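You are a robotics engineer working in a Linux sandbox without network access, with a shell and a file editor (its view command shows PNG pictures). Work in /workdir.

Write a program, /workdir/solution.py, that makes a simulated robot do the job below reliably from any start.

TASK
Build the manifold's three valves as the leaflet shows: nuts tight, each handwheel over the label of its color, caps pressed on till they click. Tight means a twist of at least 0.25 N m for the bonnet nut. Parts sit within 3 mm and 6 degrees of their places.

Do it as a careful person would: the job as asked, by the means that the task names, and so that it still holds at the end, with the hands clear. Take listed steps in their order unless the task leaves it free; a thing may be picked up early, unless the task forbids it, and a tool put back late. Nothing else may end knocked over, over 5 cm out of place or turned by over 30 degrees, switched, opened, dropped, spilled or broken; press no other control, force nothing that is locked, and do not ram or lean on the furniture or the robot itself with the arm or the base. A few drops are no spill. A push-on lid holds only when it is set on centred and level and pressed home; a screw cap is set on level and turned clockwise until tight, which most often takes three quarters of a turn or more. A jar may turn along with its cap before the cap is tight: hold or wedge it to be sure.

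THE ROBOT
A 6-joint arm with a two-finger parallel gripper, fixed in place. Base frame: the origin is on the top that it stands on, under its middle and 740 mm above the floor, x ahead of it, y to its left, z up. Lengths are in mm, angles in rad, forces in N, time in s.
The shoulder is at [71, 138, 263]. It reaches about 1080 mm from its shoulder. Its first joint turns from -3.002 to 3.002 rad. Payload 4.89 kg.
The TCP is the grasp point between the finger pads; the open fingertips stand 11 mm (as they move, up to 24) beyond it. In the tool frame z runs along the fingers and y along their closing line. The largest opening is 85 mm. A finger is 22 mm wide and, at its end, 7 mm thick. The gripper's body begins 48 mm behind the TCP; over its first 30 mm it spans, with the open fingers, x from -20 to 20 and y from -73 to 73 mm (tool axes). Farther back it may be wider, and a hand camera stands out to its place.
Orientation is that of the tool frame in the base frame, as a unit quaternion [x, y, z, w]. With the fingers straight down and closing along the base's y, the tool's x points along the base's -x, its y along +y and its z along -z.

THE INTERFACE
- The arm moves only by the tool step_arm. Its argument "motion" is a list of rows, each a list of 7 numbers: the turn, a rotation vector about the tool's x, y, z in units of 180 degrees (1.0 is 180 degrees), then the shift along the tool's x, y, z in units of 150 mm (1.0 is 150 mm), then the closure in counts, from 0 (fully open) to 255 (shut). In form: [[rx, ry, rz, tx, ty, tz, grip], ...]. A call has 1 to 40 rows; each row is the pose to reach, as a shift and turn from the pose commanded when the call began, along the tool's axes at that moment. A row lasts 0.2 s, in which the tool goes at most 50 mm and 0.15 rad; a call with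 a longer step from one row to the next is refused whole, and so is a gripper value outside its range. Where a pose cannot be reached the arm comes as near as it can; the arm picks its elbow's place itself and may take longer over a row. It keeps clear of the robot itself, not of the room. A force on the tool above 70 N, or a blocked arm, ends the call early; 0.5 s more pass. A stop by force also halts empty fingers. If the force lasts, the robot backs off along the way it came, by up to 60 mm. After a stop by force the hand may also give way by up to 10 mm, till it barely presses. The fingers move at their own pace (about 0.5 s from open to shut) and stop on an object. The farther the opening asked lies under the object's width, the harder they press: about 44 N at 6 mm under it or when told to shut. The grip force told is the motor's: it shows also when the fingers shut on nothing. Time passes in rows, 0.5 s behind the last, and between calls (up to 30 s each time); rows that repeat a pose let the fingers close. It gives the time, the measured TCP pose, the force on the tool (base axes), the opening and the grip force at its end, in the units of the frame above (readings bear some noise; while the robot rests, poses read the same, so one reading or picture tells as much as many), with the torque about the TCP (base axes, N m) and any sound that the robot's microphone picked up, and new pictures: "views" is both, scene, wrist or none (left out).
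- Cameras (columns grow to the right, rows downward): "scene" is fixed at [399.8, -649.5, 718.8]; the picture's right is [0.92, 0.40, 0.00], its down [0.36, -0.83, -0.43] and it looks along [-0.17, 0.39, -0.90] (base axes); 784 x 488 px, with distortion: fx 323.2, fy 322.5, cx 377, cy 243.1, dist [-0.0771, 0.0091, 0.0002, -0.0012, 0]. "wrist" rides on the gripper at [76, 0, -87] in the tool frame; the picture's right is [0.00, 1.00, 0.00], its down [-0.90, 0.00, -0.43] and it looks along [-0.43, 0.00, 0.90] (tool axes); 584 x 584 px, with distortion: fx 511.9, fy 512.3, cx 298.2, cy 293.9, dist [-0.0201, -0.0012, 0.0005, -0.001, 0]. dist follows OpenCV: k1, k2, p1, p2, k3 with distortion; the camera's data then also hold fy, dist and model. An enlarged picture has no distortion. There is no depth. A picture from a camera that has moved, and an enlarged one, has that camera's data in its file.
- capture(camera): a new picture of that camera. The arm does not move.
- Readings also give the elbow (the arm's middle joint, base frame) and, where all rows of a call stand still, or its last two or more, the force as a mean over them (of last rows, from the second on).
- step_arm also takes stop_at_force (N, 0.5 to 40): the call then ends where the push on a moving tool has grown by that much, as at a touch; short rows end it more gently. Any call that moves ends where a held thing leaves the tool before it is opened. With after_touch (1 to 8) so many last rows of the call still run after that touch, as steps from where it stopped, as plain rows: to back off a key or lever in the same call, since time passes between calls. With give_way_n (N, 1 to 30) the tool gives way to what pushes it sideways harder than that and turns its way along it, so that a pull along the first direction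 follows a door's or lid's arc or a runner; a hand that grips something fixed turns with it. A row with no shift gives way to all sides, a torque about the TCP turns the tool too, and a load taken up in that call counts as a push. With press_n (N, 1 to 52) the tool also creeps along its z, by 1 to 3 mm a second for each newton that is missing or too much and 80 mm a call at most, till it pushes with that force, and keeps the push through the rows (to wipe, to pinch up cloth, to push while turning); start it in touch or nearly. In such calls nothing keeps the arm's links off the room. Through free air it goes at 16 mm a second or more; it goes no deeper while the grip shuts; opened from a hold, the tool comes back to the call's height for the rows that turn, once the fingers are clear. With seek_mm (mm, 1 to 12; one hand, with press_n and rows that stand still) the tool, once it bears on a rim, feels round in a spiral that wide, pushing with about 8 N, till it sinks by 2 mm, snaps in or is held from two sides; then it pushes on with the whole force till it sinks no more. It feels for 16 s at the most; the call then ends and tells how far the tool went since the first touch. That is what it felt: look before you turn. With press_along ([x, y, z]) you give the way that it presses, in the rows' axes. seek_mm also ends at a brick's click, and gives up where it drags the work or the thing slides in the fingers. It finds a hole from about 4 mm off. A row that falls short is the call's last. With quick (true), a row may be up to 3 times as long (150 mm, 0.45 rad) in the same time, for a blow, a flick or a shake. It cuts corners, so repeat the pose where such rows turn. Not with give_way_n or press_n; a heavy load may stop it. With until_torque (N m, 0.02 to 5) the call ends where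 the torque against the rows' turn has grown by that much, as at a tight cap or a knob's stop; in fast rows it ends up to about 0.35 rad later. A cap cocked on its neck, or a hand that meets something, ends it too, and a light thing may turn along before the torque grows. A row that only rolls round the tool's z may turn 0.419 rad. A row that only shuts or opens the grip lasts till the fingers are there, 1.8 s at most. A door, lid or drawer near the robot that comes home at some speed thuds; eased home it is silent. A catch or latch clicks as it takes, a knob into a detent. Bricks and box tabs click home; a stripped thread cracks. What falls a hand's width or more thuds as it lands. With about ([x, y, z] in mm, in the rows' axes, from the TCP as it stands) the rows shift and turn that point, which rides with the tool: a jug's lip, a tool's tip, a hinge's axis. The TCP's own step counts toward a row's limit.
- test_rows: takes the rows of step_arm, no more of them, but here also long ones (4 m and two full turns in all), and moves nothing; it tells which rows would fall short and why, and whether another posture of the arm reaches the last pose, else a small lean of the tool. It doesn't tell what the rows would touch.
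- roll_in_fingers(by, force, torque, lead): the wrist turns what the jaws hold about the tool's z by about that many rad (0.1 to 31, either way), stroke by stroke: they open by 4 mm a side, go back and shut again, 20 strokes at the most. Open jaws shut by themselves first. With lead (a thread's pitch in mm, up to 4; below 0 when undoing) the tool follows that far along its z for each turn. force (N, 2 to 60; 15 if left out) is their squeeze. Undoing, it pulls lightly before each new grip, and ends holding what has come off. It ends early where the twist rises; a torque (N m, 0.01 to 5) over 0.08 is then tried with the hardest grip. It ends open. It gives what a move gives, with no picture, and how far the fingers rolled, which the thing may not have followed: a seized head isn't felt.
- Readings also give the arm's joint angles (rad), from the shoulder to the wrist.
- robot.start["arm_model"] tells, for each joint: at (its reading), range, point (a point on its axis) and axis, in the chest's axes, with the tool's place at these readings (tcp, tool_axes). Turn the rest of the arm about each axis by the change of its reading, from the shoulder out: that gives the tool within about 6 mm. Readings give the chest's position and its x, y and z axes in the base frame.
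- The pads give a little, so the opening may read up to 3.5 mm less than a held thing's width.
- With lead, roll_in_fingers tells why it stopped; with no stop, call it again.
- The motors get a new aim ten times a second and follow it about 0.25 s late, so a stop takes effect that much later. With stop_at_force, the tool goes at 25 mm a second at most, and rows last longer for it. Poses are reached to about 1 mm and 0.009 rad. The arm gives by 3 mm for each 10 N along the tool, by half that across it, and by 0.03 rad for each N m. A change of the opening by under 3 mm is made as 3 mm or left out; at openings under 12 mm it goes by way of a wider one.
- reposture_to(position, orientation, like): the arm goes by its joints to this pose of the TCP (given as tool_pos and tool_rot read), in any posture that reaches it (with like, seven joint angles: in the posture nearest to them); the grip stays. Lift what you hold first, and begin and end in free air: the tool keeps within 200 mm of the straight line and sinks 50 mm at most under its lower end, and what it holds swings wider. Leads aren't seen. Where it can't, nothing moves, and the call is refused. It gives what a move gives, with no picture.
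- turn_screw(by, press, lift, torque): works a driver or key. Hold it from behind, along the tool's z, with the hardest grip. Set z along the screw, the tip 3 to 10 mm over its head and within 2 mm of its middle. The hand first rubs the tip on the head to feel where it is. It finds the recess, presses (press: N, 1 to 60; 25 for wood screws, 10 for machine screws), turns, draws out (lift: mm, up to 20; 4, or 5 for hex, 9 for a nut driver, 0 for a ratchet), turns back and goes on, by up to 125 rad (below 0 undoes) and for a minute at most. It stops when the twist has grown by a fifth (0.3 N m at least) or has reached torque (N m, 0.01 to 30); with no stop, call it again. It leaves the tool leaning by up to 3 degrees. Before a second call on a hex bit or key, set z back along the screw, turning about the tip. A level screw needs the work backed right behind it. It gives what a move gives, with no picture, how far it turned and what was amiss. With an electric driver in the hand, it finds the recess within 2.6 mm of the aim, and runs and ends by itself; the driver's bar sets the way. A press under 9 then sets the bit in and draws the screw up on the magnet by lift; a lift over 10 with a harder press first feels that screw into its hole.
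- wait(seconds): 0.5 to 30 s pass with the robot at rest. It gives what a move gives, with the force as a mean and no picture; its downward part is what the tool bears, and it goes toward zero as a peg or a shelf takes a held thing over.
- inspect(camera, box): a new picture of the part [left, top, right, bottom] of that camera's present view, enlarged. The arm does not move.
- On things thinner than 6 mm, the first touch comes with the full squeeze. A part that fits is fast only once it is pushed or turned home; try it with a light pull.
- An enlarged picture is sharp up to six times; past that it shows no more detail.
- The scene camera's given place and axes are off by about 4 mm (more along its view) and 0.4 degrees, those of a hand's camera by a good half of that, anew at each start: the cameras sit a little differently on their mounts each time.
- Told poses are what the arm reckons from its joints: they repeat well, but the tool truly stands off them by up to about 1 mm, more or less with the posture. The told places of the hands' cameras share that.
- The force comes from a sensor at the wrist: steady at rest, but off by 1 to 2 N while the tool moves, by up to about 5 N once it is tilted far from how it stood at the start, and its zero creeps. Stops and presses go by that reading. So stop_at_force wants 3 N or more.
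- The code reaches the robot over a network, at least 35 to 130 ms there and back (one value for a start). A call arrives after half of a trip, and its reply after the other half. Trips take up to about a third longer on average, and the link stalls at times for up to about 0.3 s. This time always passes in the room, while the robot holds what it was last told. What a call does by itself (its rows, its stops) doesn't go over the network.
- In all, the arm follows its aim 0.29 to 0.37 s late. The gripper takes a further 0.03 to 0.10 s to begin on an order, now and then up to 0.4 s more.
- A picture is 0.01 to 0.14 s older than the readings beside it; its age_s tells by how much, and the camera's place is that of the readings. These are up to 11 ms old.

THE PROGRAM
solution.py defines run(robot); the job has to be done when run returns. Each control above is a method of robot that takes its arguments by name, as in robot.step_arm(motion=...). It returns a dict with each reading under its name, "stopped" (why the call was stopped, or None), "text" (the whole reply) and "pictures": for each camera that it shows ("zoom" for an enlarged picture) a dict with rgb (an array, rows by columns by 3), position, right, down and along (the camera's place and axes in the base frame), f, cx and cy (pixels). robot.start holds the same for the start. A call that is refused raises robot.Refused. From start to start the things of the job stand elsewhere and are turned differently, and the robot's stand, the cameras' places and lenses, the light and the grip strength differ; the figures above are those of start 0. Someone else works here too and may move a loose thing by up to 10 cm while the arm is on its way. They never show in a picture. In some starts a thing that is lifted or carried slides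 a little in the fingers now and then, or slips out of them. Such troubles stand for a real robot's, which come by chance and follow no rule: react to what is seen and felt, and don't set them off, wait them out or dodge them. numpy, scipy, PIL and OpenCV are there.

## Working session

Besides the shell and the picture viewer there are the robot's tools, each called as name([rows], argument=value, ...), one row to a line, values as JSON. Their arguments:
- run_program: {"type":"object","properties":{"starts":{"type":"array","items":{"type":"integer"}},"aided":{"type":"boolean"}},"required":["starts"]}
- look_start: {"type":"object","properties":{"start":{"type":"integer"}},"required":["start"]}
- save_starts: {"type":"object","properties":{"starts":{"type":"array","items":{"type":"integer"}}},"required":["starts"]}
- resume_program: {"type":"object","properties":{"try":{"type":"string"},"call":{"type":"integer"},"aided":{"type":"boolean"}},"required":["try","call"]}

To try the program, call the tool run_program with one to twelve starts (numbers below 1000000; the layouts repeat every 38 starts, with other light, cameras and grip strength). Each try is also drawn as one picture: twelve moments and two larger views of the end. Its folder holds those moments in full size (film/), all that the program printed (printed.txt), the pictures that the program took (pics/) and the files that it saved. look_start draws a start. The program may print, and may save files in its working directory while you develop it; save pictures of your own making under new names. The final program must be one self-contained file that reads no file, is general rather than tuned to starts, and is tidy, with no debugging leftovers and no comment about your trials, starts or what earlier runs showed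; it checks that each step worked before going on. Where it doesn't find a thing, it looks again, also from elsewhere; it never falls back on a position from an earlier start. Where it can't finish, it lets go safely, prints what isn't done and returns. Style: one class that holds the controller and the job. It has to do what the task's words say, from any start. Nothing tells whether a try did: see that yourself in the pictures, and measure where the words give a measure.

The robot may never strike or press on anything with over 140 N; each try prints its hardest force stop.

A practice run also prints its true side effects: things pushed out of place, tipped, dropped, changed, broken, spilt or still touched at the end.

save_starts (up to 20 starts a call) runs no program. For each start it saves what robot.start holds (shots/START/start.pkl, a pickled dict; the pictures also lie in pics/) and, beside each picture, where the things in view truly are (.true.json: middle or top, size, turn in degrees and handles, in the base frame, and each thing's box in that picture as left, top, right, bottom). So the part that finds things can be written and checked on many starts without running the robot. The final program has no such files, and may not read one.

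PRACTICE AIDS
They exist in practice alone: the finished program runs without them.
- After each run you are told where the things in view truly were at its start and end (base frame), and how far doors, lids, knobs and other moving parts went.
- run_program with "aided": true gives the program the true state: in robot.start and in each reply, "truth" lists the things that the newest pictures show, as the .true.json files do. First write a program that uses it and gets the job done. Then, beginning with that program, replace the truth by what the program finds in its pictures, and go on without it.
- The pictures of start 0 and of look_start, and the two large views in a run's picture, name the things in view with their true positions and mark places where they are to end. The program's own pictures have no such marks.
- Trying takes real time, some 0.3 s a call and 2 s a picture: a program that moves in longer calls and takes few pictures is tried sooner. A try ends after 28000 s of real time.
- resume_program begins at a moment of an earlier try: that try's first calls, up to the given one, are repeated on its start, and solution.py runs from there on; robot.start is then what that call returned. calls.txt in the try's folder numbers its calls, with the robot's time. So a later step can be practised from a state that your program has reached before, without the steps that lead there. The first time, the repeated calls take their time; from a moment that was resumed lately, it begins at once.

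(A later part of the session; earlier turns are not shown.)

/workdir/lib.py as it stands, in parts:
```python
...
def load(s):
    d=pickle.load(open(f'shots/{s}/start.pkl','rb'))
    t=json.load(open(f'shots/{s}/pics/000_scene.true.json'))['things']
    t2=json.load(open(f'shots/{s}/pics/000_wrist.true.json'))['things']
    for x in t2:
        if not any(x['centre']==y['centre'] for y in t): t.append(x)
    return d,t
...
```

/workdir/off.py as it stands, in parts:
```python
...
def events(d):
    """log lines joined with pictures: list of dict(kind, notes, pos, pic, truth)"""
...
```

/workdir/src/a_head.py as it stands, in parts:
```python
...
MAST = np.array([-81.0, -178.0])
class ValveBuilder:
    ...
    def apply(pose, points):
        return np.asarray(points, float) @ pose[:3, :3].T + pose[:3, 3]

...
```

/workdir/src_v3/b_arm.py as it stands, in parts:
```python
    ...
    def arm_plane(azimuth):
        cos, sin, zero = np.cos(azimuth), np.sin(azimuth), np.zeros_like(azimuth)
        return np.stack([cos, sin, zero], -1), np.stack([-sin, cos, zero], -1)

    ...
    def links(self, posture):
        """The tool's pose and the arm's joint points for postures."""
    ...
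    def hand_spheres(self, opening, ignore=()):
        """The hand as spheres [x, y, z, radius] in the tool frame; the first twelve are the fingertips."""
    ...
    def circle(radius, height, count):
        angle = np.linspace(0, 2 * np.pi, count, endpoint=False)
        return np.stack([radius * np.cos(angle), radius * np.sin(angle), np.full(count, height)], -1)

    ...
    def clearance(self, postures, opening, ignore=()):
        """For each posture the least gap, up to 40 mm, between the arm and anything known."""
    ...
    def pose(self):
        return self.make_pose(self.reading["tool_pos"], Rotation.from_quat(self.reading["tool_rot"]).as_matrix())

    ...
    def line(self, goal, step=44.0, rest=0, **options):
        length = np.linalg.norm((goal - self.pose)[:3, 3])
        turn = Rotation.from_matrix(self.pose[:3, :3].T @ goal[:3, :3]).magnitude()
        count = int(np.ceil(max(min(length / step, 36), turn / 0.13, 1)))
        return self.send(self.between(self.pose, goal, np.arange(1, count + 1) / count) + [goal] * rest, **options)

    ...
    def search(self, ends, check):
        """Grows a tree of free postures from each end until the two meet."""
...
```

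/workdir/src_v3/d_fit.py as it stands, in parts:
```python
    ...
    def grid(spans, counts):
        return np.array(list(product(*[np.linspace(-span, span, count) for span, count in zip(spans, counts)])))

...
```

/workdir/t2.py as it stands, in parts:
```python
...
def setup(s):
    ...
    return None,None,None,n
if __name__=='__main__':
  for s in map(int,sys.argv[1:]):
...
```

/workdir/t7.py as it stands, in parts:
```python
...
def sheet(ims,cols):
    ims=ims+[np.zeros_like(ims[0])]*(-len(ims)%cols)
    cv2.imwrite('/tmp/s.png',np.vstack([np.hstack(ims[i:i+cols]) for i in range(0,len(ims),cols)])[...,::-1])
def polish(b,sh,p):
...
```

run_program(starts=[17,18,21])

```text
start 17: the program ran to its end; ended at 27 s after 350 calls; force stops 0; side effects: none; picture: runs/030_start17/film.png
truly, at the start (base frame, mm): valve cartridge middle [119.0, -652.0, 32.0], turned 80.0 degrees; chrome cover middle [-193.0, -497.0, 11.0], turned 10.0 degrees; blue handwheel middle [229.0, -347.0, 8.0], turned -119.0 degrees; valve cartridge middle [366.0, -471.0, 32.0], turned -113.0 degrees; chrome cover middle [-229.0, -409.0, 11.0], turned -27.0 degrees; red handwheel middle [-98.0, -404.0, 8.0], turned 141.0 degrees; valve cartridge middle [420.0, -503.0, 32.0], turned 4.0 degrees; chrome cover middle [85.0, -251.0, 11.0], turned -104.0 degrees; green handwheel middle [-23.0, -281.0, 8.0], turned 22.0 degrees; bonnet nut middle [295.0, -456.0, 8.0], turned 150.0 degrees; stem cap middle [159.0, -706.0, 8.0], turned 10.0 degrees; bonnet nut middle [434.0, -816.0, 8.0], turned -125.0 degrees; stem cap middle [87.0, -547.0, 8.0], turned -100.0 degrees; bonnet nut middle [381.0, -701.0, 8.0], turned -179.0 degrees; stem cap middle [71.0, -604.0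, 8.0], turned 126.0 degrees
truly, at the end (base frame, mm): valve cartridge middle [119.0, -652.0, 32.0], turned 80.0 degrees; chrome cover middle [-193.0, -497.0, 11.0], turned 10.0 degrees; blue handwheel middle [229.0, -347.0, 8.0], turned -119.0 degrees; valve cartridge middle [366.0, -471.0, 32.0], turned -113.0 degrees; chrome cover middle [-229.0, -409.0, 11.0], turned -27.0 degrees; red handwheel middle [-98.0, -404.0, 8.0], turned 141.0 degrees; valve cartridge middle [420.0, -503.0, 32.0], turned 4.0 degrees; chrome cover middle [85.0, -251.0, 11.0], turned -104.0 degrees; green handwheel middle [-23.0, -281.0, 8.0], turned 22.0 degrees; bonnet nut middle [295.0, -456.0, 8.0], turned 150.0 degrees; stem cap middle [159.0, -706.0, 8.0], turned 10.0 degrees; bonnet nut middle [434.0, -816.0, 8.0], turned -125.0 degrees; stem cap middle [87.0, -547.0, 8.0], turned -100.0 degrees; bonnet nut middle [381.0, -701.0, 8.0], turned -179.0 degrees; stem cap middle [71.0, -604.0, 8.0], turned 126.0 degrees

start 18: the program ran to its end; ended at 24 s after 350 calls; force stops 0; side effects: none; picture: runs/030_start18/film.png
truly, at the start (base frame, mm): valve cartridge middle [133.0, -822.0, 32.0], turned -116.0 degrees; chrome cover middle [200.0, -294.0, 11.0], turned -175.0 degrees; blue handwheel middle [71.0, -260.0, 8.0], turned 67.0 degrees; valve cartridge middle [236.0, -782.0, 32.0], turned -171.0 degrees; chrome cover middle [-109.0, -470.0, 11.0], turned 133.0 degrees; red handwheel middle [-278.0, -429.0, 8.0], turned -154.0 degrees; valve cartridge middle [184.0, -858.0, 32.0], turned -82.0 degrees; chrome cover middle [-55.0, -531.0, 11.0], turned -123.0 degrees; green handwheel middle [-89.0, -331.0, 8.0], turned 94.0 degrees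; bonnet nut middle [33.0, -631.0, 8.0], turned -72.0 degrees; stem cap middle [317.0, -471.0, 8.0], turned 72.0 degrees; bonnet nut middle [207.0, -473.0, 8.0], turned 40.0 degrees; stem cap middle [121.0, -701.0, 8.0], turned 15.0 degrees; bonnet nut middle [360.0, -534.0, 8.0], turned -69.0 degrees; stem cap middle [140.0, -324.0, 8.0], turned 160.0 degrees
truly, at the end (base frame, mm): valve cartridge middle [133.0, -822.0, 32.0], turned -116.0 degrees; chrome cover middle [200.0, -294.0, 11.0], turned -175.0 degrees; blue handwheel middle [71.0, -260.0, 8.0], turned 67.0 degrees; valve cartridge middle [236.0, -782.0, 32.0], turned -171.0 degrees; chrome cover middle [-109.0, -470.0, 11.0], turned 133.0 degrees; red handwheel middle [-278.0, -429.0, 8.0], turned -154.0 degrees; valve cartridge middle [184.0, -858.0, 32.0], turned -82.0 degrees; chrome cover middle [-55.0, -531.0, 11.0], turned -123.0 degrees; green handwheel middle [-89.0, -331.0, 8.0], turned 94.0 degrees; bonnet nut middle [33.0, -631.0, 8.0], turned -72.0 degrees; stem cap middle [317.0, -471.0, 8.0], turned 72.0 degrees; bonnet nut middle [207.0, -473.0, 8.0], turned 40.0 degrees; stem cap middle [121.0, -701.0, 8.0], turned 15.0 degrees; bonnet nut middle [360.0, -534.0, 8.0], turned -69.0 degrees; stem cap middle [140.0, -324.0, 8.0], turned 160.0 degrees

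start 21: the program ran to its end; ended at 24 s after 350 calls; force stops 0; side effects: none; picture: runs/030_start21/film.png
truly, at the start (base frame, mm): valve cartridge middle [196.0, -357.0, 32.0], turned 60.0 degrees; chrome cover middle [13.0, -256.0, 11.0], turned -74.0 degrees; blue handwheel middle [-308.0, -466.0, 8.0], turned 97.0 degrees; valve cartridge middle [325.0, -440.0, 32.0], turned -49.0 degrees; chrome cover middle [-39.0, -332.0, 11.0], turned -64.0 degrees; red handwheel middle [-217.0, -397.0, 8.0], turned 138.0 degrees; valve cartridge middle [173.0, -682.0, 32.0], turned -23.0 degrees; chrome cover middle [-103.0, -397.0, 11.0], turned -47.0 degrees; green handwheel middle [-134.0, -301.0, 8.0], turned 143.0 degrees; bonnet nut middle [405.0, -706.0, 8.0], turned 150.0 degrees; stem cap middle [222.0, -397.0, 8.0], turned -27.0 degrees; bonnet nut middle [2.0, -594.0, 8.0], turned -50.0 degrees; stem cap middle [364.0, -657.0, 8.0], turned -46.0 degrees; bonnet nut middle [310.0, -828.0, 8.0], turned -13.0 degrees; stem cap middle [-29.0, -549.0, 8.0], turned 64.0 degrees; cartridge holder middle [212.0, -693.0, 9.0], turned 135.0 degrees
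truly, at the end (base frame, mm): valve cartridge middle [196.0, -357.0, 32.0], turned 60.0 degrees; chrome cover middle [13.0, -256.0, 11.0], turned -74.0 degrees; blue handwheel middle [-308.0, -466.0, 8.0], turned 97.0 degrees; valve cartridge middle [325.0, -440.0, 32.0], turned -49.0 degrees; chrome cover middle [-39.0, -332.0, 11.0], turned -64.0 degrees; red handwheel middle [-217.0, -397.0, 8.0], turned 138.0 degrees; valve cartridge middle [173.0, -682.0, 32.0], turned -23.0 degrees; chrome cover middle [-103.0, -397.0, 11.0], turned -47.0 degrees; green handwheel middle [-134.0, -301.0, 8.0], turned 143.0 degrees; bonnet nut middle [405.0, -706.0, 8.0], turned 150.0 degrees; stem cap middle [222.0, -397.0, 8.0], turned -27.0 degrees; bonnet nut middle [2.0, -594.0, 8.0], turned -50.0 degrees; stem cap middle [364.0, -657.0, 8.0], turned -46.0 degrees; bonnet nut middle [310.0, -828.0, 8.0], turned -13.0 degrees; stem cap middle [-29.0, -549.0, 8.0], turned 64.0 degrees; cartridge holder middle [212.0, -693.0, 9.0], turned 135.0 degrees
```

```bash
cd /workdir && cat > t21.py <<'E'
from t2 import *
import collections
b=setup(17); Rr=[]
for s in (17,18,21):
    m,ch,out=pickle.load(open('runs/030_start%d/rays.pkl'%s,'rb'))
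    for P,n,t in out:
        mm=re.search(r'\(row (\d+): (.*?); short by ([\d.]+) mm',t)
        Rr.append(Record(P=P,n=n,row=int(mm.group(1)) if mm else None,why=mm.group(2) if mm else None,short=float(mm.group(3)) if mm else 0))
def caps(P):
    a=b.links(P); z=a.pose[...,:3,2]; f=(a.wrist1-a.elbow)/b.forearm; u=(a.elbow-b.base)/b.upper_arm; c=a.across; w3=a.wrist2+100*a.link; T=lambda *p: a.pose[...,:3,:3]@np.array(p,float)+a.pose[...,:3,3]
    return dict(shoulder=(b.base+38*c,b.base+158*c,60),upper=(b.base+138*c,b.base+138*c+400*u,50),elbow=(a.elbow+27*c,a.elbow+147*c,55),fore=(a.elbow+7*c+10*f,a.elbow+7*c+390*f,38),
      w1=(a.wrist1-13*c,a.wrist1+127*c,40),w2=(a.wrist2-10*a.link,a.wrist2+110*a.link,40),w3=(w3-20*z,w3+100*z,40),hand=(T(0,0,-200),T(0,0,-90),40),cam=(T(60,0,-120),T(85,0,-100),25),
      f1=(T(0,50,-66),T(0,48,5),12),f2=(T(0,-50,-66),T(0,-48,5),12))
def dist(A,B,M=MAST):
    l=(B-A)[...,:2]; t=np.clip((l*(M-A[...,:2])).sum(-1)/((l*l).sum(-1)+1e-9),0,1); p=A+t[...,None]*(B-A)
    return np.linalg.norm(p[...,:2]-M,axis=-1),p[...,2],t
if __name__=='__main__':
  print(collections.Counter((r.why,None if r.row is None else r.row>r.n) for r in Rr))
  import matplotlib; matplotlib.use('Agg'); import matplotlib.pyplot as plt
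  names=list(caps(Rr[0].P)); fig,ax=plt.subplots(3,4,figsize=(15,9)); ax=ax.ravel()
  free=np.vstack([r.P[r.n-1:(r.row or 99)-1] for r in Rr]); hit=np.array([r.P[r.row-1] for r in Rr if r.row and r.row>r.n and 'body' in r.why])
  F,H=caps(free),caps(hit); Hg=np.array([dist(*H[k][:2])[0]-H[k][2] for k in names])
  for i,k in enumerate(names):
    d,z,t=dist(*F[k][:2]); ax[i].plot(d-F[k][2],z,'g.',ms=1); d,z,t=dist(*H[k][:2]); s=Hg.argmin(0)==i; ax[i].plot((d-H[k][2])[s],z[s],'r.',ms=4); ax[i].set_xlim(-20,80); ax[i].set_title(k); ax[i].grid()
  plt.tight_layout(); plt.savefig('/tmp/s.png',dpi=80)
E
python3 t21.py
```

```text
Counter({("the arm would meet the robot's body", True): 1002, (None, None): 40, ("the arm would meet the robot's body", False): 8})Traceback (most recent call last):
  File "/workdir/t21.py", line 19, in <module>
    import matplotlib; matplotlib.use('Agg'); import matplotlib.pyplot as plt
    ^^^^^^^^^^^^^^^^^
ModuleNotFoundError: No module named 'matplotlib'
```

```bash
cd /workdir && cat > t22.py <<'E'
from t21 import *
names=list(caps(Rr[0].P))
free=np.vstack([r.P[r.n-1:(r.row or 99)-1] for r in Rr]); hit=np.array([r.P[r.row-1] for r in Rr if r.row and r.row>r.n])
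F,H=caps(free),caps(hit); Hg=np.array([dist(*H[k][:2])[0]-H[k][2] for k in names])
print('short',np.percentile([r.short for r in Rr if r.row],[5,50,95]))
for i,k in enumerate(names):
    d,z,t=dist(*F[k][:2]); dh,zh,th=dist(*H[k][:2]); s=Hg.argmin(0)==i; o=[]
    for lo,hi in((0,120),(120,300),(300,450),(450,600),(600,800)):
        a=(d-F[k][2])[(z>lo)&(z<=hi)]; c=(dh-H[k][2])[s&(zh>lo)&(zh<=hi)]
        o.append('%d: %s %s'%(lo,round(np.sort(a)[min(2,len(a)-1)]) if len(a) and a.min()<70 else '-',(len(c),*np.percentile(c,[10,50,90]).round().astype(int).tolist()) if len(c) else ''))
    print(k,' | '.join(o))
E
python3 t22.py
```

```text
short [ 3.    6.   11.55]
shoulder 0: -  | 120: -  | 300: -  | 450: -  | 600: - 
upper 0: -  | 120: 8 (2, 2, 2, 3) | 300: 4 (76, 2, 3, 4) | 450: 35 (12, 35, 40, 45) | 600: - 
elbow 0: -  | 120: -  | 300: -  | 450: 32 (238, 33, 38, 43) | 600: 33 (38, 31, 32, 34)
fore 0: 67  | 120: 52  | 300: 47  | 450: 22 (128, 21, 42, 52) | 600: 23 (304, 30, 37, 44)
w1 0: 53 (5, 48, 51, 61) | 120: 31 (47, 30, 35, 81) | 300: 25 (65, 23, 33, 52) | 450: 23 (73, 22, 31, 46) | 600: 29 (4, 22, 35, 49)
w2 0: -  | 120: -  | 300: -  | 450: -  | 600: - 
w3 0: -  | 120: -  | 300: -  | 450: -  | 600: - 
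hand 0: -  | 120: 63  | 300: 63  | 450: 66  | 600: - 
cam 0: -  | 120: 25 (2, 16, 27, 38) | 300: 67  | 450: 51  | 600: - 
f1 0: 74  | 120: 35  | 300: 30 (3, 22, 27, 38) | 450: -  | 600: - 
f2 0: 59 (1, 76, 76, 76) | 120: 34 (2, 31, 33, 34) | 300: 23 (1, 22, 22, 22) | 450: 39 (1, 41, 41, 41) | 600: - 
```

```bash
cd /workdir && cat > t23.py <<'E'
from t21 import *
free=np.vstack([r.P[r.n-1:(r.row or 99)-1] for r in Rr]); hit=np.array([r.P[r.row-1] for r in Rr if r.row and r.row>r.n]); last=np.array([r.P[r.row-2] for r in Rr if r.row and r.row>r.n])
def pts(P):
    a=b.links(P); z=a.pose[...,:3,2]; f=(a.wrist1-a.elbow)/b.forearm; u=(a.elbow-b.base)/b.upper_arm; c=a.across; o={}
    for t in range(0,451,25):
        for k in (100,138,170): o['up',t,k]=b.base+k*c+t*u
    for k in range(-30,190,20): o['el',0,k]=a.elbow+k*c
    for t in range(20,430,20):
        for k in (-15,7,30): o['fo',t,k]=a.elbow+k*c+t*f
    for k in range(-40,170,20): o['w1',0,k]=a.wrist1+k*c
    for k in range(-40,140,20): o['w2',0,k]=a.wrist2+k*a.link
    for k in range(-30,240,30): o['hand',0,k]=a.wrist2+100*a.link+k*z
    for p in((85,0,-102),(0,50,0),(0,-50,0),(0,55,-60),(0,-55,-60)): o['tool',p,0]=b.apply(np.eye(4),a.pose[:,:3,:3]@np.array(p,float)+a.pose[:,:3,3])
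    return list(o),np.stack(list(o.values()),1)
names,F=pts(free); _,H=pts(hit)
def ev(M,tilt=(0,0)):
    D=lambda X: np.linalg.norm(X[...,:2]-M-np.array(tilt)*(X[...,2:]-450),axis=-1)
    R=np.sort(D(F),0)[1]; R=np.where(R>125,-99,R); g=D(H)-R; return R,g
if __name__=='__main__':
  for dx in(-12,-6,0,6,12):
    print([tuple(np.percentile(ev(MAST+[dx,dy])[1].min(1),[50,85]).round(1).tolist()) for dy in(-12,-6,0,6,12)])
  R,g=ev(MAST); left=g.min(1)<0
  for _ in range(22):
    j=((g<0.5)&left[:,None]).sum(0).argmax(); n=((g[:,j]<.5)&left); print(names[j],R[j].round(),n.sum(),np.percentile(H[n,j,2],[5,95]).round()); left&=~n
  print(left.sum())
E
python3 t23.py
```

```text
[(3.2, 6.4), (1.9, 5.5), (0.9, 5.2), (-0.0, 5.1), (0.3, 5.7)]
[(1.5, 5.1), (1.0, 4.6), (0.0, 4.6), (-0.1, 5.0), (-0.0, 6.1)]
[(0.9, 5.0), (0.4, 5.2), (-0.1, 5.2), (-0.1, 5.1), (-0.4, 6.7)]
[(0.5, 4.5), (0.0, 4.6), (-0.2, 4.7), (-0.3, 5.8), (-0.3, 7.4)]
[(0.2, 4.9), (-0.3, 5.1), (-0.3, 4.9), (-0.4, 5.6), (-0.2, 7.8)]
('fo', 40, 7) 76.0 99 [584. 636.]
('fo', 80, -15) 61.0 80 [561. 647.]
('el', 0, 10) 72.0 56 [594. 626.]
('fo', 340, 7) 90.0 56 [254. 579.]
('up', 250, 170) 86.0 54 [361. 410.]
('fo', 200, 30) 84.0 32 [530. 636.]
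('fo', 400, 30) 104.0 27 [360. 598.]
('up', 225, 138) 55.0 18 [290. 360.]
('fo', 360, 30) 110.0 13 [389. 579.]
('fo', 60, 7) 79.0 12 [579. 636.]
('fo', 160, 7) 61.0 11 [589. 636.]
('el', 0, 70) 99.0 10 [545. 553.]
('fo', 320, -15) 65.0 9 [462. 540.]
('fo', 80, 30) 100.0 8 [493. 658.]
('fo', 240, -15) 38.0 8 [547. 612.]
('fo', 20, -15) 51.0 7 [615. 631.]
('fo', 340, -15) 69.0 7 [270. 538.]
('el', 0, 30) 88.0 3 [559. 582.]
('hand', 0, 120) 118.0 3 [267. 498.]
('up', 275, 100) 20.0 2 [424. 430.]
('fo', 40, -15) 55.0 2 [621. 630.]
('fo', 360, -15) 66.0 2 [546. 589.]
6
```

```bash
cd /workdir && cat > t24.py <<'E'
from t21 import *
hit=np.array([(r.P[r.row-1]+r.P[r.row-2])/2 for r in Rr if r.row and r.row>r.n])
a=b.links(hit); out,ac=b.arm_plane(hit[:,0]); m=np.r_[MAST,0]-b.base
mr,ma=out@m,ac@m; er=((a.elbow-b.base)*out).sum(1)
im=np.full((700,1500,3),255,np.uint8)
for x0,x,col in((0,mr-er,a.elbow[:,2]),(750,mr-hit[:,1],a.wrist1[:,2])):
    for g in range(-350,351,50):
        cv2.line(im,(x0+375+g*2//2,0),(x0+375+g,700),(220,220,220)); cv2.putText(im,str(g),(x0+360+g,690),0,.35,(0,0,0))
        cv2.line(im,(x0,350-2*g),(x0+750,350-2*g),(220,220,220)); cv2.putText(im,str(g),(x0+2,350-2*g),0,.35,(0,0,0))
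    c=cv2.applyColorMap(np.uint8(np.interp(col,(col.min(),col.max()),(0,255)))[:,None],cv2.COLORMAP_JET)[:,0]; print(col.min(),col.max())
    for u,v,k in zip(x,ma,c):
        if abs(u)<370: cv2.circle(im,(int(x0+375+u),int(350-2*v)),2,k.tolist(),-1)
cv2.imwrite('/tmp/s.png',im)
E
python3 t24.py; ls runs/028_start18/film
```

```text
307.3536829457805 688.1934185801446
69.09342274753334 697.9375450987752
00_0s.png
01_44s.png
02_70s.png
03_138s.png
04_175s.png
05_246s.png
06_307s.png
07_430s.png
08_584s.png
09_878s.png
10_1044s.png
11_1159s.png
```

View /tmp/s.png

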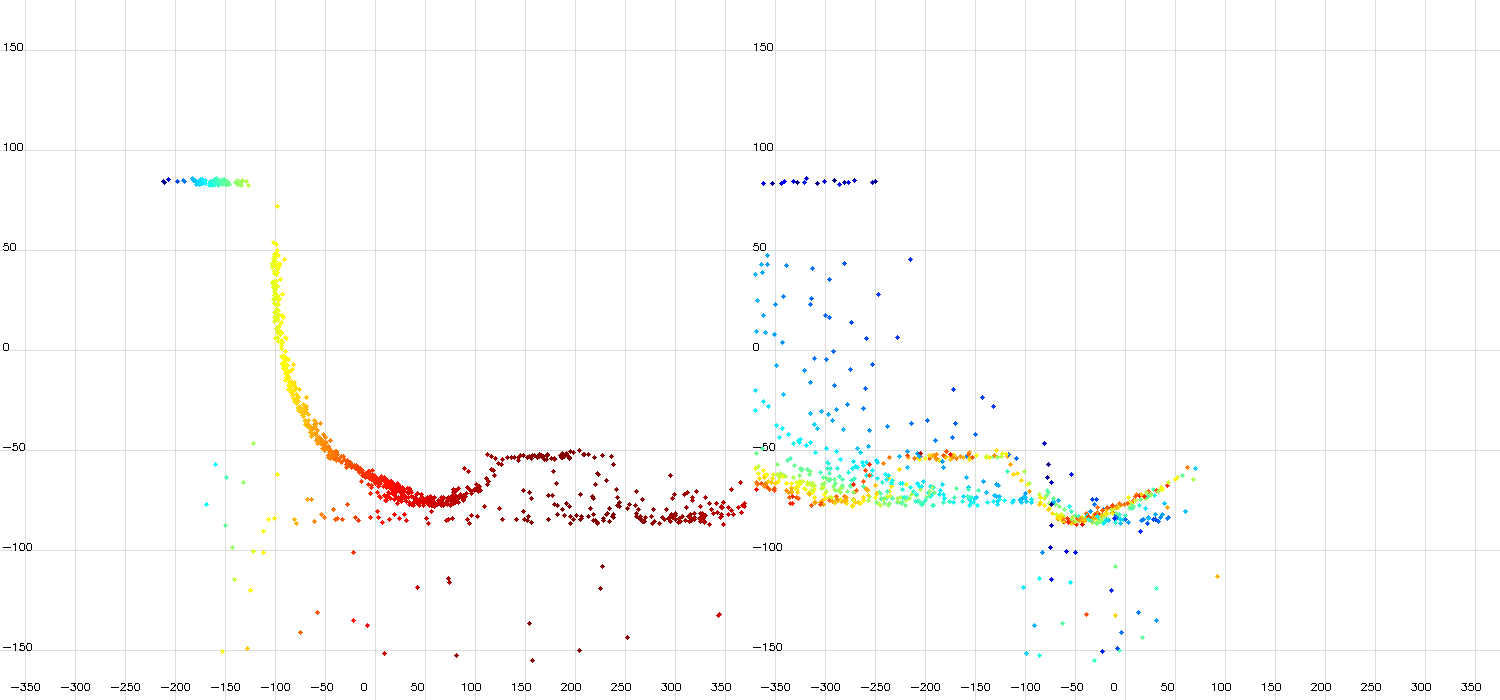

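```bash
cd /workdir && cat > t25.py <<'E'
from t21 import *
Q=[r for r in Rr if r.row and r.row>r.n]
hit=np.array([(r.P[r.row-1]+r.P[r.row-2])/2 for r in Q]); a=b.links(hit); f=(a.wrist1-a.elbow)/b.forearm; c=a.across
hand=b.hand_spheres(85.); hp=hand[:,:3]@np.swapaxes(a.pose[:,:3,:3],1,2)+a.pose[:,None,:3,3]; HG=np.linalg.norm(hp[...,:2]-MAST,axis=-1)-hand[:,3]
def gaps(x):
    L=[(b.base+138*c,a.elbow+138*c,x[0]),(a.elbow+x[1]*c,a.elbow+160*c,x[2]),(a.elbow+x[3]*f,a.elbow+x[4]*f,x[5]),(a.elbow,a.wrist1,x[6]),(a.wrist1-x[7]*f,a.wrist1-x[8]*f,x[9]),(a.wrist1+x[10]*c,a.wrist2,x[11]),(a.wrist2,a.wrist2+100*a.link,x[13])]
    return np.array([dist(A,B)[0]-R for A,B,R in L]+[HG.min(1)-x[12]])
x0=np.array([55,35,100,50,75,77,53,60,30,85,20,95,30,70.])
r=least_squares(lambda x:np.r_[gaps(x).min(0),0.05*(x-x0)],x0,loss='soft_l1'); x=r.x; print(x.round(1)); g=gaps(x)
for i in range(len(g)):
    s=g.argmin(0)==i
    if s.any(): print(i,s.sum(),np.percentile(g[i,s],[0,5,50,95,100]).round(1))
for i in np.flatnonzero((np.abs(g.min(0))>4.5)): print(g[:,i].round().astype(int),hand[HG[i].argmin()].round(),hp[i,HG[i].argmin()].round(),hit[i].round(1))
print([ (r.row,r.n) for r in Rr if r.row and r.row<=r.n])
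E
python3 t25.py
```

```text
[ 54.2  37.7  99.8  61.   81.   75.6  53.3  54.7  48.7  85.7 102.9 177.3
  25.2  70. ]
0 78 [-1.8 -1.6  0.   1.5  1.8]
1 349 [-9.7 -4.6  0.1  2.8  5.1]
2 275 [-4.3 -3.1 -0.1  2.7 76.3]
3 52 [-2.9 -1.8  0.1  1.3  1.9]
4 195 [-4.4 -2.2 -0.1 47.8 79.4]
5 48 [-7.6 -3.1 -0.1 31.8 52.5]
7 5 [-11.9  -9.7  -0.4  50.8  58.5]
[ 56  -7  44  43 141  81 199 268] [   0.    0. -265.   42.] [-246. -469.  254.] [ -2.4 472.4 -77.9   0.6   0.7  -2.4]
[225  95  78  88  56  67 206 173] [  85.    0. -102.   28.] [ 140. -228.   96.] [ -1.6 181.7 -43.7   0.2  -0.2  -0.2]
[206  62  44  66  58  67 202 163] [ -6. -60. -41.  15.] [ 112. -243.   81.] [-1.700e+00  2.953e+02  3.300e+01 -7.000e-01  0.000e+00  2.000e-01]
[278 149 120 102  70  83 221 161] [ -7. -46.   6.   4.] [ 108. -207.  112.] [ -1.5 196.3  80.8  -0.2  -0.4   1.5]
[184  84  72  63  35  34 172 174] [   0.    0. -265.   42.] [ 121. -311.  248.] [  -1.8  262.2 -113.     1.1    0.4    1.7]
[129  -5   6  11  89  63 191 248] [   0.    0. -265.   42.] [ -45. -491.  300.] [-2.000e+00  4.117e+02 -3.400e+01  5.000e-01  2.000e-01  1.400e+00]
[215  79  62  78  46  57 195 115] [  85.    0. -102.   28.] [  86. -201.  124.] [-1.600e+00  1.714e+02 -3.640e+01  1.000e-01 -5.000e-01 -3.000e-01]
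[199 108  95  83  55  53 189 169] [  0.   0. -92.  42.] [  24. -389.   67.] [-1.700e+00  2.696e+02 -1.267e+02  2.000e-01 -9.000e-01  2.500e+00]
[151   5   5  13 236 228 349 436] [   0.    0. -265.   42.] [ -67. -681.  588.] [-1.900e+00  5.857e+02  2.844e+02  2.000e-01  1.000e-01 -2.300e+00]
[185  41  31  50  40  43 179 183] [  85.    0. -102.   28.] [ 151. -224.  106.] [ -1.8 285.8 -26.8  -0.8   0.4  -0.7]
[172  32  23  45  15  16 145  42] [  85.    0. -102.   28.] [  14. -180.  185.] [ -1.9 152.2   3.6   0.   -0.6  -0.6]
[234 143 121  99  70  77 216 185] [  0. -55. -66.  21.] [  88. -336.  104.] [ -1.5 192.4 -93.3   0.6  -0.5   0.3]
[172  96  85  61  35  27 164 183] [   0.    0. -265.   42.] [  96. -356.  195.] [-1.800e+00  2.826e+02 -1.573e+02  8.000e-01  2.000e-01 -2.600e+00]
[ 91  -7  33  29 143  98 219 286] [   0.    0. -265.   42.] [-159. -522.  277.] [-2.200e+00  4.796e+02 -6.050e+01  6.000e-01 -0.000e+00 -1.000e-01]
[ 78  -5  40  36 150  99 219 306] [  85.    0. -102.   28.] [-321. -446.  142.] [-2.300e+00  4.859e+02 -6.910e+01  3.000e-01 -5.000e-01 -1.300e+00]
[ 94  -5  37  30 162 120 240 329] [   0.    0. -265.   42.] [-200. -556.  219.] [-2.200e+00  5.017e+02 -5.010e+01 -1.000e-01  9.000e-01  7.000e-01]
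[150  68  61  46  19   7 143 168] [   0.    0. -265.   42.] [  57. -368.  206.] [-1.900e+00  2.907e+02 -1.447e+02  8.000e-01  1.000e-01  1.300e+00]
[ 67  -5  50  40 185 134 251 331] [   0.    0. -265.   42.] [-266. -530.  268.] [-2.300e+00  5.256e+02 -5.150e+01  4.000e-01  6.000e-01  1.900e+00]
[119  -5  13  17  96  64 190 245] [   0.    0. -265.   42.] [ -74. -491.  285.] [-2.100e+00  4.219e+02 -5.180e+01  6.000e-01  4.000e-01 -1.100e+00]
[268 175 145  70  46  47 183  69] [  85.    0. -102.   28.] [  40. -193.  254.] [ -1.7 161.2  82.8  -0.2  -0.5  -0.9]
[ 78   5  82  46 335 305 420 486] [   0.    0. -265.   42.] [-312. -681.  497.] [ -2.3 699.9 153.1   0.8  -0.8   1.3]
[221  76  64  85  73  80 216  59] [ -7. -46.   6.   4.] [ -11. -231.  103.] [ -1.6 271.   -2.1  -0.6  -0.8   1. ]
[211  71  50  63  36  49 186 176] [  85.    0. -102.   28.] [ 112. -302.   91.] [-1.700e+00  2.497e+02  3.720e+01 -6.000e-01  2.000e-01 -2.200e+00]
[120  -5  15  16 109  78 203 264] [   0.    0. -265.   42.] [ -76. -510.  291.] [-2.100e+00  4.374e+02 -4.310e+01  5.000e-01  2.000e-01  2.100e+00]
[273 284 221  79  47  61 199  20] [  7. -46.   6.   4.] [ -46. -213.  456.] [ -1.6 222.9 309.4  -0.6  -1.1   0.8]
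[185  78  66  59  30  33 170 187] [   0.    0. -265.   42.] [ 125. -326.  249.] [-1.800e+00  2.525e+02 -1.016e+02  8.000e-01  1.000e-01 -2.600e+00]
[174  70  49  37   5  17 155 147] [   0.    0. -265.   42.] [ 104. -286.  244.] [ -1.8 193.3 -91.1   0.6   0.9   1.9]
[153   8   7  15 241 234 355 424] [   0.    0. -265.   42.] [ -48. -668.  665.] [-1.900e+00  5.906e+02  3.293e+02  6.000e-01 -1.000e-01 -2.100e+00]
[242 213 179  32  22  -2 127 -12] [  85.    0. -102.   28.] [ -46. -201.  295.] [ -2.  160.6 106.6  -0.4  -0.7  -1.4]
[152   6   5  14 236 228 349 331] [ -6.  60. -41.  15.] [ -95. -549.  360.] [-1.900e+00  5.847e+02  2.860e+02 -3.000e-01 -3.000e-01 -2.000e+00]
[208  69  46  61  45  56 192  70] [ -7. -46.   6.   4.] [  11. -216.  106.] [ -1.7 281.7  48.4  -0.7  -0.5   0.7]
[273 284 226  79  51  59 197  84] [-7. 46.  6.  4.] [  32. -160.  250.] [ -1.6 194.2 224.7  -0.8  -0.6   2. ]
[281 178 145  97  66  76 215 186] [  0.   0. -92.  42.] [ 166. -234.  192.] [ -1.5 176.1  92.7  -0.2  -0.3   1.9]
[248 107  84 100  79  92 229 136] [ 7. 46.  6.  4.] [  84. -190.  108.] [ -1.5 253.2  61.3  -0.5  -0.4  -2. ]
[147  80  73  47  22   7 142 157] [   0.    0. -265.   42.] [  36. -370.  177.] [  -2.   295.9 -170.9    0.8    0.9    0.8]
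[219  74  60  82  51  63 199 197] [  85.    0. -102.   28.] [ 165. -128.   79.] [ -1.6 151.5 -15.7  -0.5   0.3  -1.1]
[204 101  82  68  38  46 185 148] [  0.  55. -66.  21.] [  24. -341.  159.] [ -1.7 206.  -92.9   1.   -0.6  -2.3]
[ 39 -10  43  47 117  45 162 210] [   0.    0. -265.   42.] [-237. -408.  267.] [ -2.4 437.2 -83.8   0.8   0.6   2.5]
[112  -5   7  21  40   9 139 191] [   0.    0. -265.   42.] [ -46. -434.  260.] [ -2.1 357.2 -79.4   0.6  -0.    1.7]
[ 40  -5  56  51 173 110 225 270] [   0.    0. -265.   42.] [-264. -461.  293.] [-2.400e+00  5.035e+02 -6.340e+01  9.000e-01 -2.000e-01  1.100e+00]
[236  90  76  98  88  96 232 204] [  6.  60. -41.  15.] [ 158. -231.   70.] [ -1.5 267.9  17.   -0.5   0.   -2.5]
[103  -5  17  24  73  33 160 215] [   0.    0. -265.   42.] [-100. -459.  252.] [ -2.2 397.4 -80.4   0.6   0.7   1.2]
[ 49  -5  55  47 184 126 241 292] [   0.    0. -265.   42.] [-273. -482.  296.] [-2.400e+00  5.196e+02 -5.540e+01  8.000e-01  3.000e-01 -1.300e+00]
[ 78  -5  35  36 123  70 191 220] [   0.    0. -265.   42.] [-153. -456.  278.] [-2.300e+00  4.545e+02 -8.260e+01  1.000e+00  2.000e-01 -1.300e+00]
[108  -8   8  19  49  13 143 189] [   0.    0. -265.   42.] [ -72. -434.  260.] [ -2.1 368.5 -78.    0.6   0.6  -0. ]
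[131  48  46  39  11  -8 128 148] [   0.    0. -265.   42.] [  33. -361.  221.] [-2.000e+00  3.023e+02 -1.394e+02  1.000e+00 -1.000e-01  2.400e+00]
[233 126 105  96  65  75 213 177] [  6. -60. -41.  15.] [  84. -319.   61.] [ -1.5 178.8 -70.8   0.3  -0.3  -0. ]
[126  -5   3  13  57  31 161 182] [  85.    0. -102.   28.] [-126. -409.  159.] [-2.100e+00  3.728e+02 -5.490e+01  8.000e-01 -8.000e-01 -1.000e-01]
[263 170 133  55  24  34 172 113] [  6. -60. -41.  15.] [  70. -202.  153.] [-1.700e+00  2.095e+02  1.119e+02 -6.000e-01 -2.000e-01 -4.000e-01]
[ 68  -6  49  40 182 130 248 292] [   0.    0. -265.   42.] [-236. -502.  300.] [ -2.3 521.7 -52.8   0.9   0.6  -2.5]
[121  -7   6  13  72  42 170 215] [   0.    0. -265.   42.] [ -36. -457.  297.] [-2.100e+00  3.932e+02 -5.430e+01  8.000e-01 -2.000e-01  5.000e-01]
[161 104  92  53  29  17 154 162] [   0.    0. -265.   42.] [  68. -352.  160.] [  -1.9  286.8 -194.1    0.9    0.7    1.4]
[261 134 100  84  55  70 208 185] [  0. -55. -66.  21.] [ 146. -222.  160.] [-1.600e+00  2.439e+02  9.810e+01 -6.000e-01  1.000e-01  1.000e-01]
[182  97  86  70  43  38 174 148] [  85.    0. -102.   28.] [  19. -352.   48.] [-1.800e+00  2.792e+02 -1.404e+02  6.000e-01 -6.000e-01 -2.000e-01]
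[278 211 174  92  66  70 208 184] [  0. -55. -66.  21.] [ 149. -164.  156.] [ -1.6 157.7 104.1  -0.5   0.   -0.3]
[(7, 7), (13, 13), (15, 15), (10, 10), (5, 5), (7, 7), (6, 6), (14, 14)]
```

```bash
cd /workdir && cat > t25.py <<'E'
from t21 import *
Q=[r for r in Rr if r.row and r.row>r.n]
hit=np.array([(r.P[r.row-1]+r.P[r.row-2])/2 for r in Q]); a=b.links(hit); f=(a.wrist1-a.elbow)/b.forearm; c=a.across; u=(a.elbow-b.base)/b.upper_arm
def gaps(x):
    e=a.elbow+x[1]*c+x[3]*f+x[13]*u
    L=[(b.base+138*c,a.elbow+138*c,x[0]),(e,e+120*c,x[2]),(a.elbow+x[4]*f,a.elbow+(x[4]+20)*f,x[5]),(a.elbow,a.wrist1,x[6]),(a.wrist1-x[7]*f,a.wrist1-x[7]*f,x[9]),(a.wrist1+x[10]*c+x[8]*f,a.wrist2,x[11])]
    return np.array([dist(A,B)[0]-R for A,B,R in L])
x0=np.array([55,35,100,0,60,77,53,52,0,85,40,115,30,0.])
ok=gaps(x0).min(0)<12
r=least_squares(lambda x:np.r_[gaps(x).min(0)[ok],0.15*(x-x0)],x0,loss='soft_l1'); x=r.x; print(x.round(1)); g=gaps(x)
for i in range(len(g)):
    s=(g.argmin(0)==i)&ok
    if s.any(): print(i,s.sum(),np.percentile(g[i,s],[0,5,50,95,100]).round(1))
bb=setup(17); bb.parts=[];bb.valves=[];bb.floors=bb.limits=bb.furniture=[];bb.frame=None
print(np.sort(bb.clearance(hit[~ok],85.)).round())
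E
python3 t25.py
```

```text
[ 54.2  40.2 101.8 -14.5  60.8  75.6  53.3  52.8  -4.2  85.9  55.9 131.9
  30.   17.4]
0 78 [-1.8 -1.6  0.   1.5  1.8]
1 343 [-3.5 -2.  -0.1  2.2  5.3]
2 278 [-4.3 -3.1 -0.   2.7  6.7]
3 52 [-2.9 -1.8  0.1  1.3  1.9]
4 173 [-3.9 -2.2 -0.1  2.5  4.7]
5 47 [-2.8 -2.3  0.1  4.9 10.4]
[-25. -21. -16. -12. -12. -11. -11.  -6.  -6.  -6.  -6.  -6.  -3.  -2.
  -1.  -0.  -0.   0.   1.   1.   1.   2.   2.   2.   4.   4.   6.   7.
  11.  19.  23.]
```

```bash
cd /workdir && cat > pv.py <<'E'
# pv.py run_start calls... : sheet of the pictures taken at these guard calls (a-b ranges allowed)
from off import *
import cv2
ev=events('runs/'+sys.argv[1]); want=[]
for a in sys.argv[2:]:
    lo,*hi=map(int,a.split('-')); want+=[e for e in ev if lo<=e['i']<=(hi[0] if hi else lo)]
S=int(os.environ.get('S',300)); ims=[]
for e in want:
    im=cv2.resize(np.clip(cv2.imread(e['fn'])*1.3,0,255).astype(np.uint8),(S,S),interpolation=cv2.INTER_AREA); cv2.putText(im,str(e['i']),(3,16),0,.6,(0,255,255),2); ims.append(im)
c=min(len(ims),1500//S); ims+=[ims[0]*0]*(-len(ims)%c)
cv2.imwrite('/tmp/s.png',np.vstack([np.hstack(ims[i:i+c]) for i in range(0,len(ims),c)]))
E
grep -n -E "^# (DROPPED|MOVED|REPLAN)" runs/028_start21/log.txt | head -4; awk '/^# DROPPED/{f=1} f&&n++<32' runs/028_start21/log.txt | cut -c1-190 | grep -v test_rows
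```

```text
503:# DROPPED [270.1, -562.9, 297.0]
854:# MOVED cap [26.26, -622.68, 0.0]
873:# REPLAN cap [26.84, -622.98, 0.0] [6.46, -621.55, 9.05] 0.0
902:# MOVED cap [26.57, -623.02, 0.0]
# DROPPED [270.1, -562.9, 297.0]
353 wait {'seconds': 2} 813.2 [270.1, -562.9, 297.0] [-0.4, 0.7, -2.4] [-0.11, -0.25, -0.17] 0.0 28.4 
355 step_arm {'motion': 14, 'views': 'wrist'} 816.8 [268.1, -572.4, 308.9] [0.2, 0.2, -1.3] [-0.01, 0.0, -0.04] 0.0 28.6 
356 inspect {'camera': 'wrist', 'box': [481, 481, 584, 584]}  5.50 times; it has an f, cx and cy of its own
# examine cover [230.0, -831.78, 23.9] 0.0 [0.12, 1.0, 0.3, 0.32, 0.51] [228.97, -843.99, 2.72] 0.11
# examine cap [229.85, -848.15, 9.05] 0.0 [0.13, 0.99, 0.5, 0.27, 0.47] [222.3, -881.04, -35.27] 0.12
# identify cover [230.0, -831.78, 23.9] 0.0 [0.12, 1.0, 0.3, 0.32]
357 inspect {'camera': 'wrist', 'box': [442, 111, 557, 226]}  4.98 times; it has an f, cx and cy of its own
# identify nut [462.35, -649.16, 0.0] 1.0 [0.65, 0.99, 0.0, 0.96]
358 inspect {'camera': 'wrist', 'box': [227, 473, 338, 584]}  5.20 times; it has an f, cx and cy of its own
# examine cover [109.9, -630.72, 23.9] 0.0 [0.0, 0.0, 0.47, -0.21, -0.14] [99.29, -641.78, -0.43] 0.23
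# examine cap [92.57, -667.17, 0.0] 1.0 [0.0, 0.0, 0.19, -0.12, -0.14] [71.51, -681.11, -42.6] 0.66
# identify cap [92.57, -667.17, 0.0] 1.0 [0.0, 0.0, 0.19, -0.12]
359 inspect {'camera': 'wrist', 'box': [262, 473, 373, 584]}  5.19 times; it has an f, cx and cy of its own
# examine cover [143.29, -684.88, 23.9] 0.0 [0.0, 0.0, 0.36, -0.16, -0.17] [157.14, -671.45, 61.83] -0.04
# examine cap [102.92, -670.55, 9.05] 0.0 [0.0, 0.0, 0.14, -0.07, -0.08] [86.17, -679.2, -24.79] 0.29
# identify cap [102.92, -670.55, 9.05] 0.0 [0.0, 0.0, 0.14, -0.07]
360 inspect {'camera': 'wrist', 'box': [242, 457, 357, 573]}  4.98 times; it has an f, cx and cy of its own
# examine cover [168.46, -634.07, 37.9] 0.0 [0.0, 0.0, 0.38, -0.17, -0.15] [175.18, -624.93, 68.02] 0.07
# examine cap [120.21, -654.49, 23.05] 0.0 [-0.13, 0.0, 0.64, -0.26, -0.16] [106.98, -660.87, 1.54] -0.56
# identify cover [168.46, -634.07, 37.9] 0.0 [0.0, 0.0, 0.38, -0.17]
# pick cover [11.85, -254.24, 0.2] 1.0
# station 0.0 [-1.77, 353.29, 57.12, -0.63, -0.41, -0.5] 42.0 [21.21, -45.48, 55.74]
362 step_arm {'motion': 16, 'views': 'wrist'} 828.6 [34.7, -307.4, 81.1] [2.1, 1.0, -2.1] [0.03, 0.26, 0.21] 63.6 0.1 
363 inspect {'camera': 'wrist', 'box': [274, 3, 498, 227]}  2.57 times; it has an f, cx and cy of its own
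# examine cover [-12.02, -163.13, 23.9] 0.0 [0.02, 0.98, 0.37, 0.2, 0.25] [-14.23, -166.79, 25.98] -0.14
# examine cap [-6.77, -161.46, 9.05] 0.0 [0.19, 0.99, 0.67, 0.27, 0.23] [-9.76, -156.07, 1.55] -0.06
# identify cap [-6.77, -161.46, 9.05] 0.0 [0.19, 0.99, 0.67, 0.27]
364 inspect {'camera': 'wrist', 'box': [192, 172, 417, 396]}  2.59 times; it has an f, cx and cy of its own
# examine cover [12.46, -255.1, 0.2] 1.0 [0.76, 0.97, 0.0, 1.05, 1.05] [12.46, -255.01, -0.21] 1.0
```

```bash
cd /workdir && awk '/^# MOVED cap/{f=1} f&&n++<40' runs/028_start21/log.txt | cut -c1-150 | grep -v test_rows | sed 's/, /,/g' | head -34; L=$(awk '/^[0-9]/{n=$1} /^# MOVED cap/{print n; exit}' runs/028_start21/log.txt); python3 pv.py 028_start21 355 358-360 $((L-4))-$((L+12))
```

```text
# MOVED cap [26.26,-622.68,0.0]
520 step_arm {'motion': 9,'views': 'wrist'} 1194.0 [55.3,-614.0,308.8] [1.1,1.7,-0.8] [-0.26,0.16,0.1] 32.8 0.0 
521 inspect {'camera': 'wrist','box': [234,232,360,358]}  4.63 times; it has an f,cx and cy of its own
# identify cap [26.84,-622.98,0.0] 1.0 [0.58,1.0,0.04,0.81]
522 inspect {'camera': 'wrist','box': [146,475,254,584]}  5.28 times; it has an f,cx and cy of its own
# examine cover [227.46,-645.92,41.9] 0.0 [0.0,0.0,0.29,-0.14,-0.14] [214.7,-646.07,68.13] 0.04
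# examine cap [246.34,-648.29,27.05] 0.0 [0.0,0.0,0.21,-0.1,-0.15] [233.25,-646.56,52.45] 0.3
# identify cap [246.34,-648.29,27.05] 0.0 [0.0,0.0,0.21,-0.1]
523 inspect {'camera': 'wrist','box': [122,317,244,438]}  4.77 times; it has an f,cx and cy of its own
# examine cover [97.44,-691.42,23.9] 0.0 [0.07,0.0,0.25,-0.12,-0.13] [99.29,-693.51,7.98] 0.08
# examine cap [102.98,-708.66,0.0] 1.0 [0.03,0.0,0.0,-0.14,-0.17] [96.63,-714.01,17.99] 0.96
# identify cover [97.44,-691.42,23.9] 0.0 [0.07,0.0,0.25,-0.12]
# pick cap [26.84,-622.98,0.0] 1.0
# station 0.0 [-1.84,509.17,80.21,0.0,0.0,-1.32] 0.0 [0.0,0.0,75.0]
525 step_arm {'motion': 9,'views': 'wrist'} 1203.6 [26.9,-622.8,101.5] [0.2,0.5,-0.6] [-0.07,0.03,-0.01] 32.8 0.1 
526 inspect {'camera': 'wrist','box': [232,207,363,338]}  4.45 times; it has an f,cx and cy of its own
# examine cap [6.46,-621.55,9.05] 0.0 [0.29,0.99,0.27,0.48,0.56] [3.91,-619.47,16.0] 0.05
# REPLAN cap [26.84,-622.98,0.0] [6.46,-621.55,9.05] 0.0
# pick cap [6.46,-621.55,9.05] 0.0
# NOWAY cap [6.46,-621.55,9.05]
528 step_arm {'motion': 9,'views': 'wrist'} 1207.8 [35.4,-612.8,388.5] [1.5,2.0,-0.6] [-0.3,0.2,0.11] 26.0 0.1 
529 inspect {'camera': 'wrist','box': [336,486,434,584]}  5.86 times; it has an f,cx and cy of its own
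# examine cover [222.43,-467.88,23.9] 0.0 [0.0,0.0,0.06,-0.06,-0.05] [211.09,-476.83,46.19] -0.04
# examine cap [243.26,-481.94,9.05] 0.0 [0.05,0.0,0.04,-0.03,-0.08] [223.99,-497.47,57.02] -0.08
# identify cap [243.26,-481.94,9.05] 0.0 [0.05,0.0,0.04,-0.03]
530 inspect {'camera': 'wrist','box': [169,486,267,584]}  5.87 times; it has an f,cx and cy of its own
# examine cover [262.36,-629.96,23.9] 0.0 [0.0,0.0,0.29,-0.14,-0.16] [247.69,-633.17,52.02] -0.04
# examine cap [271.72,-614.18,0.0] 1.0 [0.03,0.0,0.0,-0.1,-0.06] [297.12,-622.04,-52.2] 0.92
# identify cap [271.72,-614.18,0.0] 1.0 [0.03,0.0,0.0,-0.1]
531 inspect {'camera': 'wrist','box': [235,261,340,367]}  5.51 times; it has an f,cx and cy of its own
# identify cap [26.57,-623.02,0.0] 1.0 [0.59,0.99,0.0,0.79]
532 inspect {'camera': 'wrist','box': [147,325,249,427]}  5.71 times; it has an f,cx and cy of its own
# examine cover [84.32,-683.25,23.9] 0.0 [0.04,0.0,0.29,-0.13,-0.12] [87.29,-684.51,4.73] 0.1
# examine cap [93.0,-709.12,0.0] 1.0 [0.06,0.0,0.0,-0.16,-0.19] [102.17,-721.46,-67.13] 0.97
```

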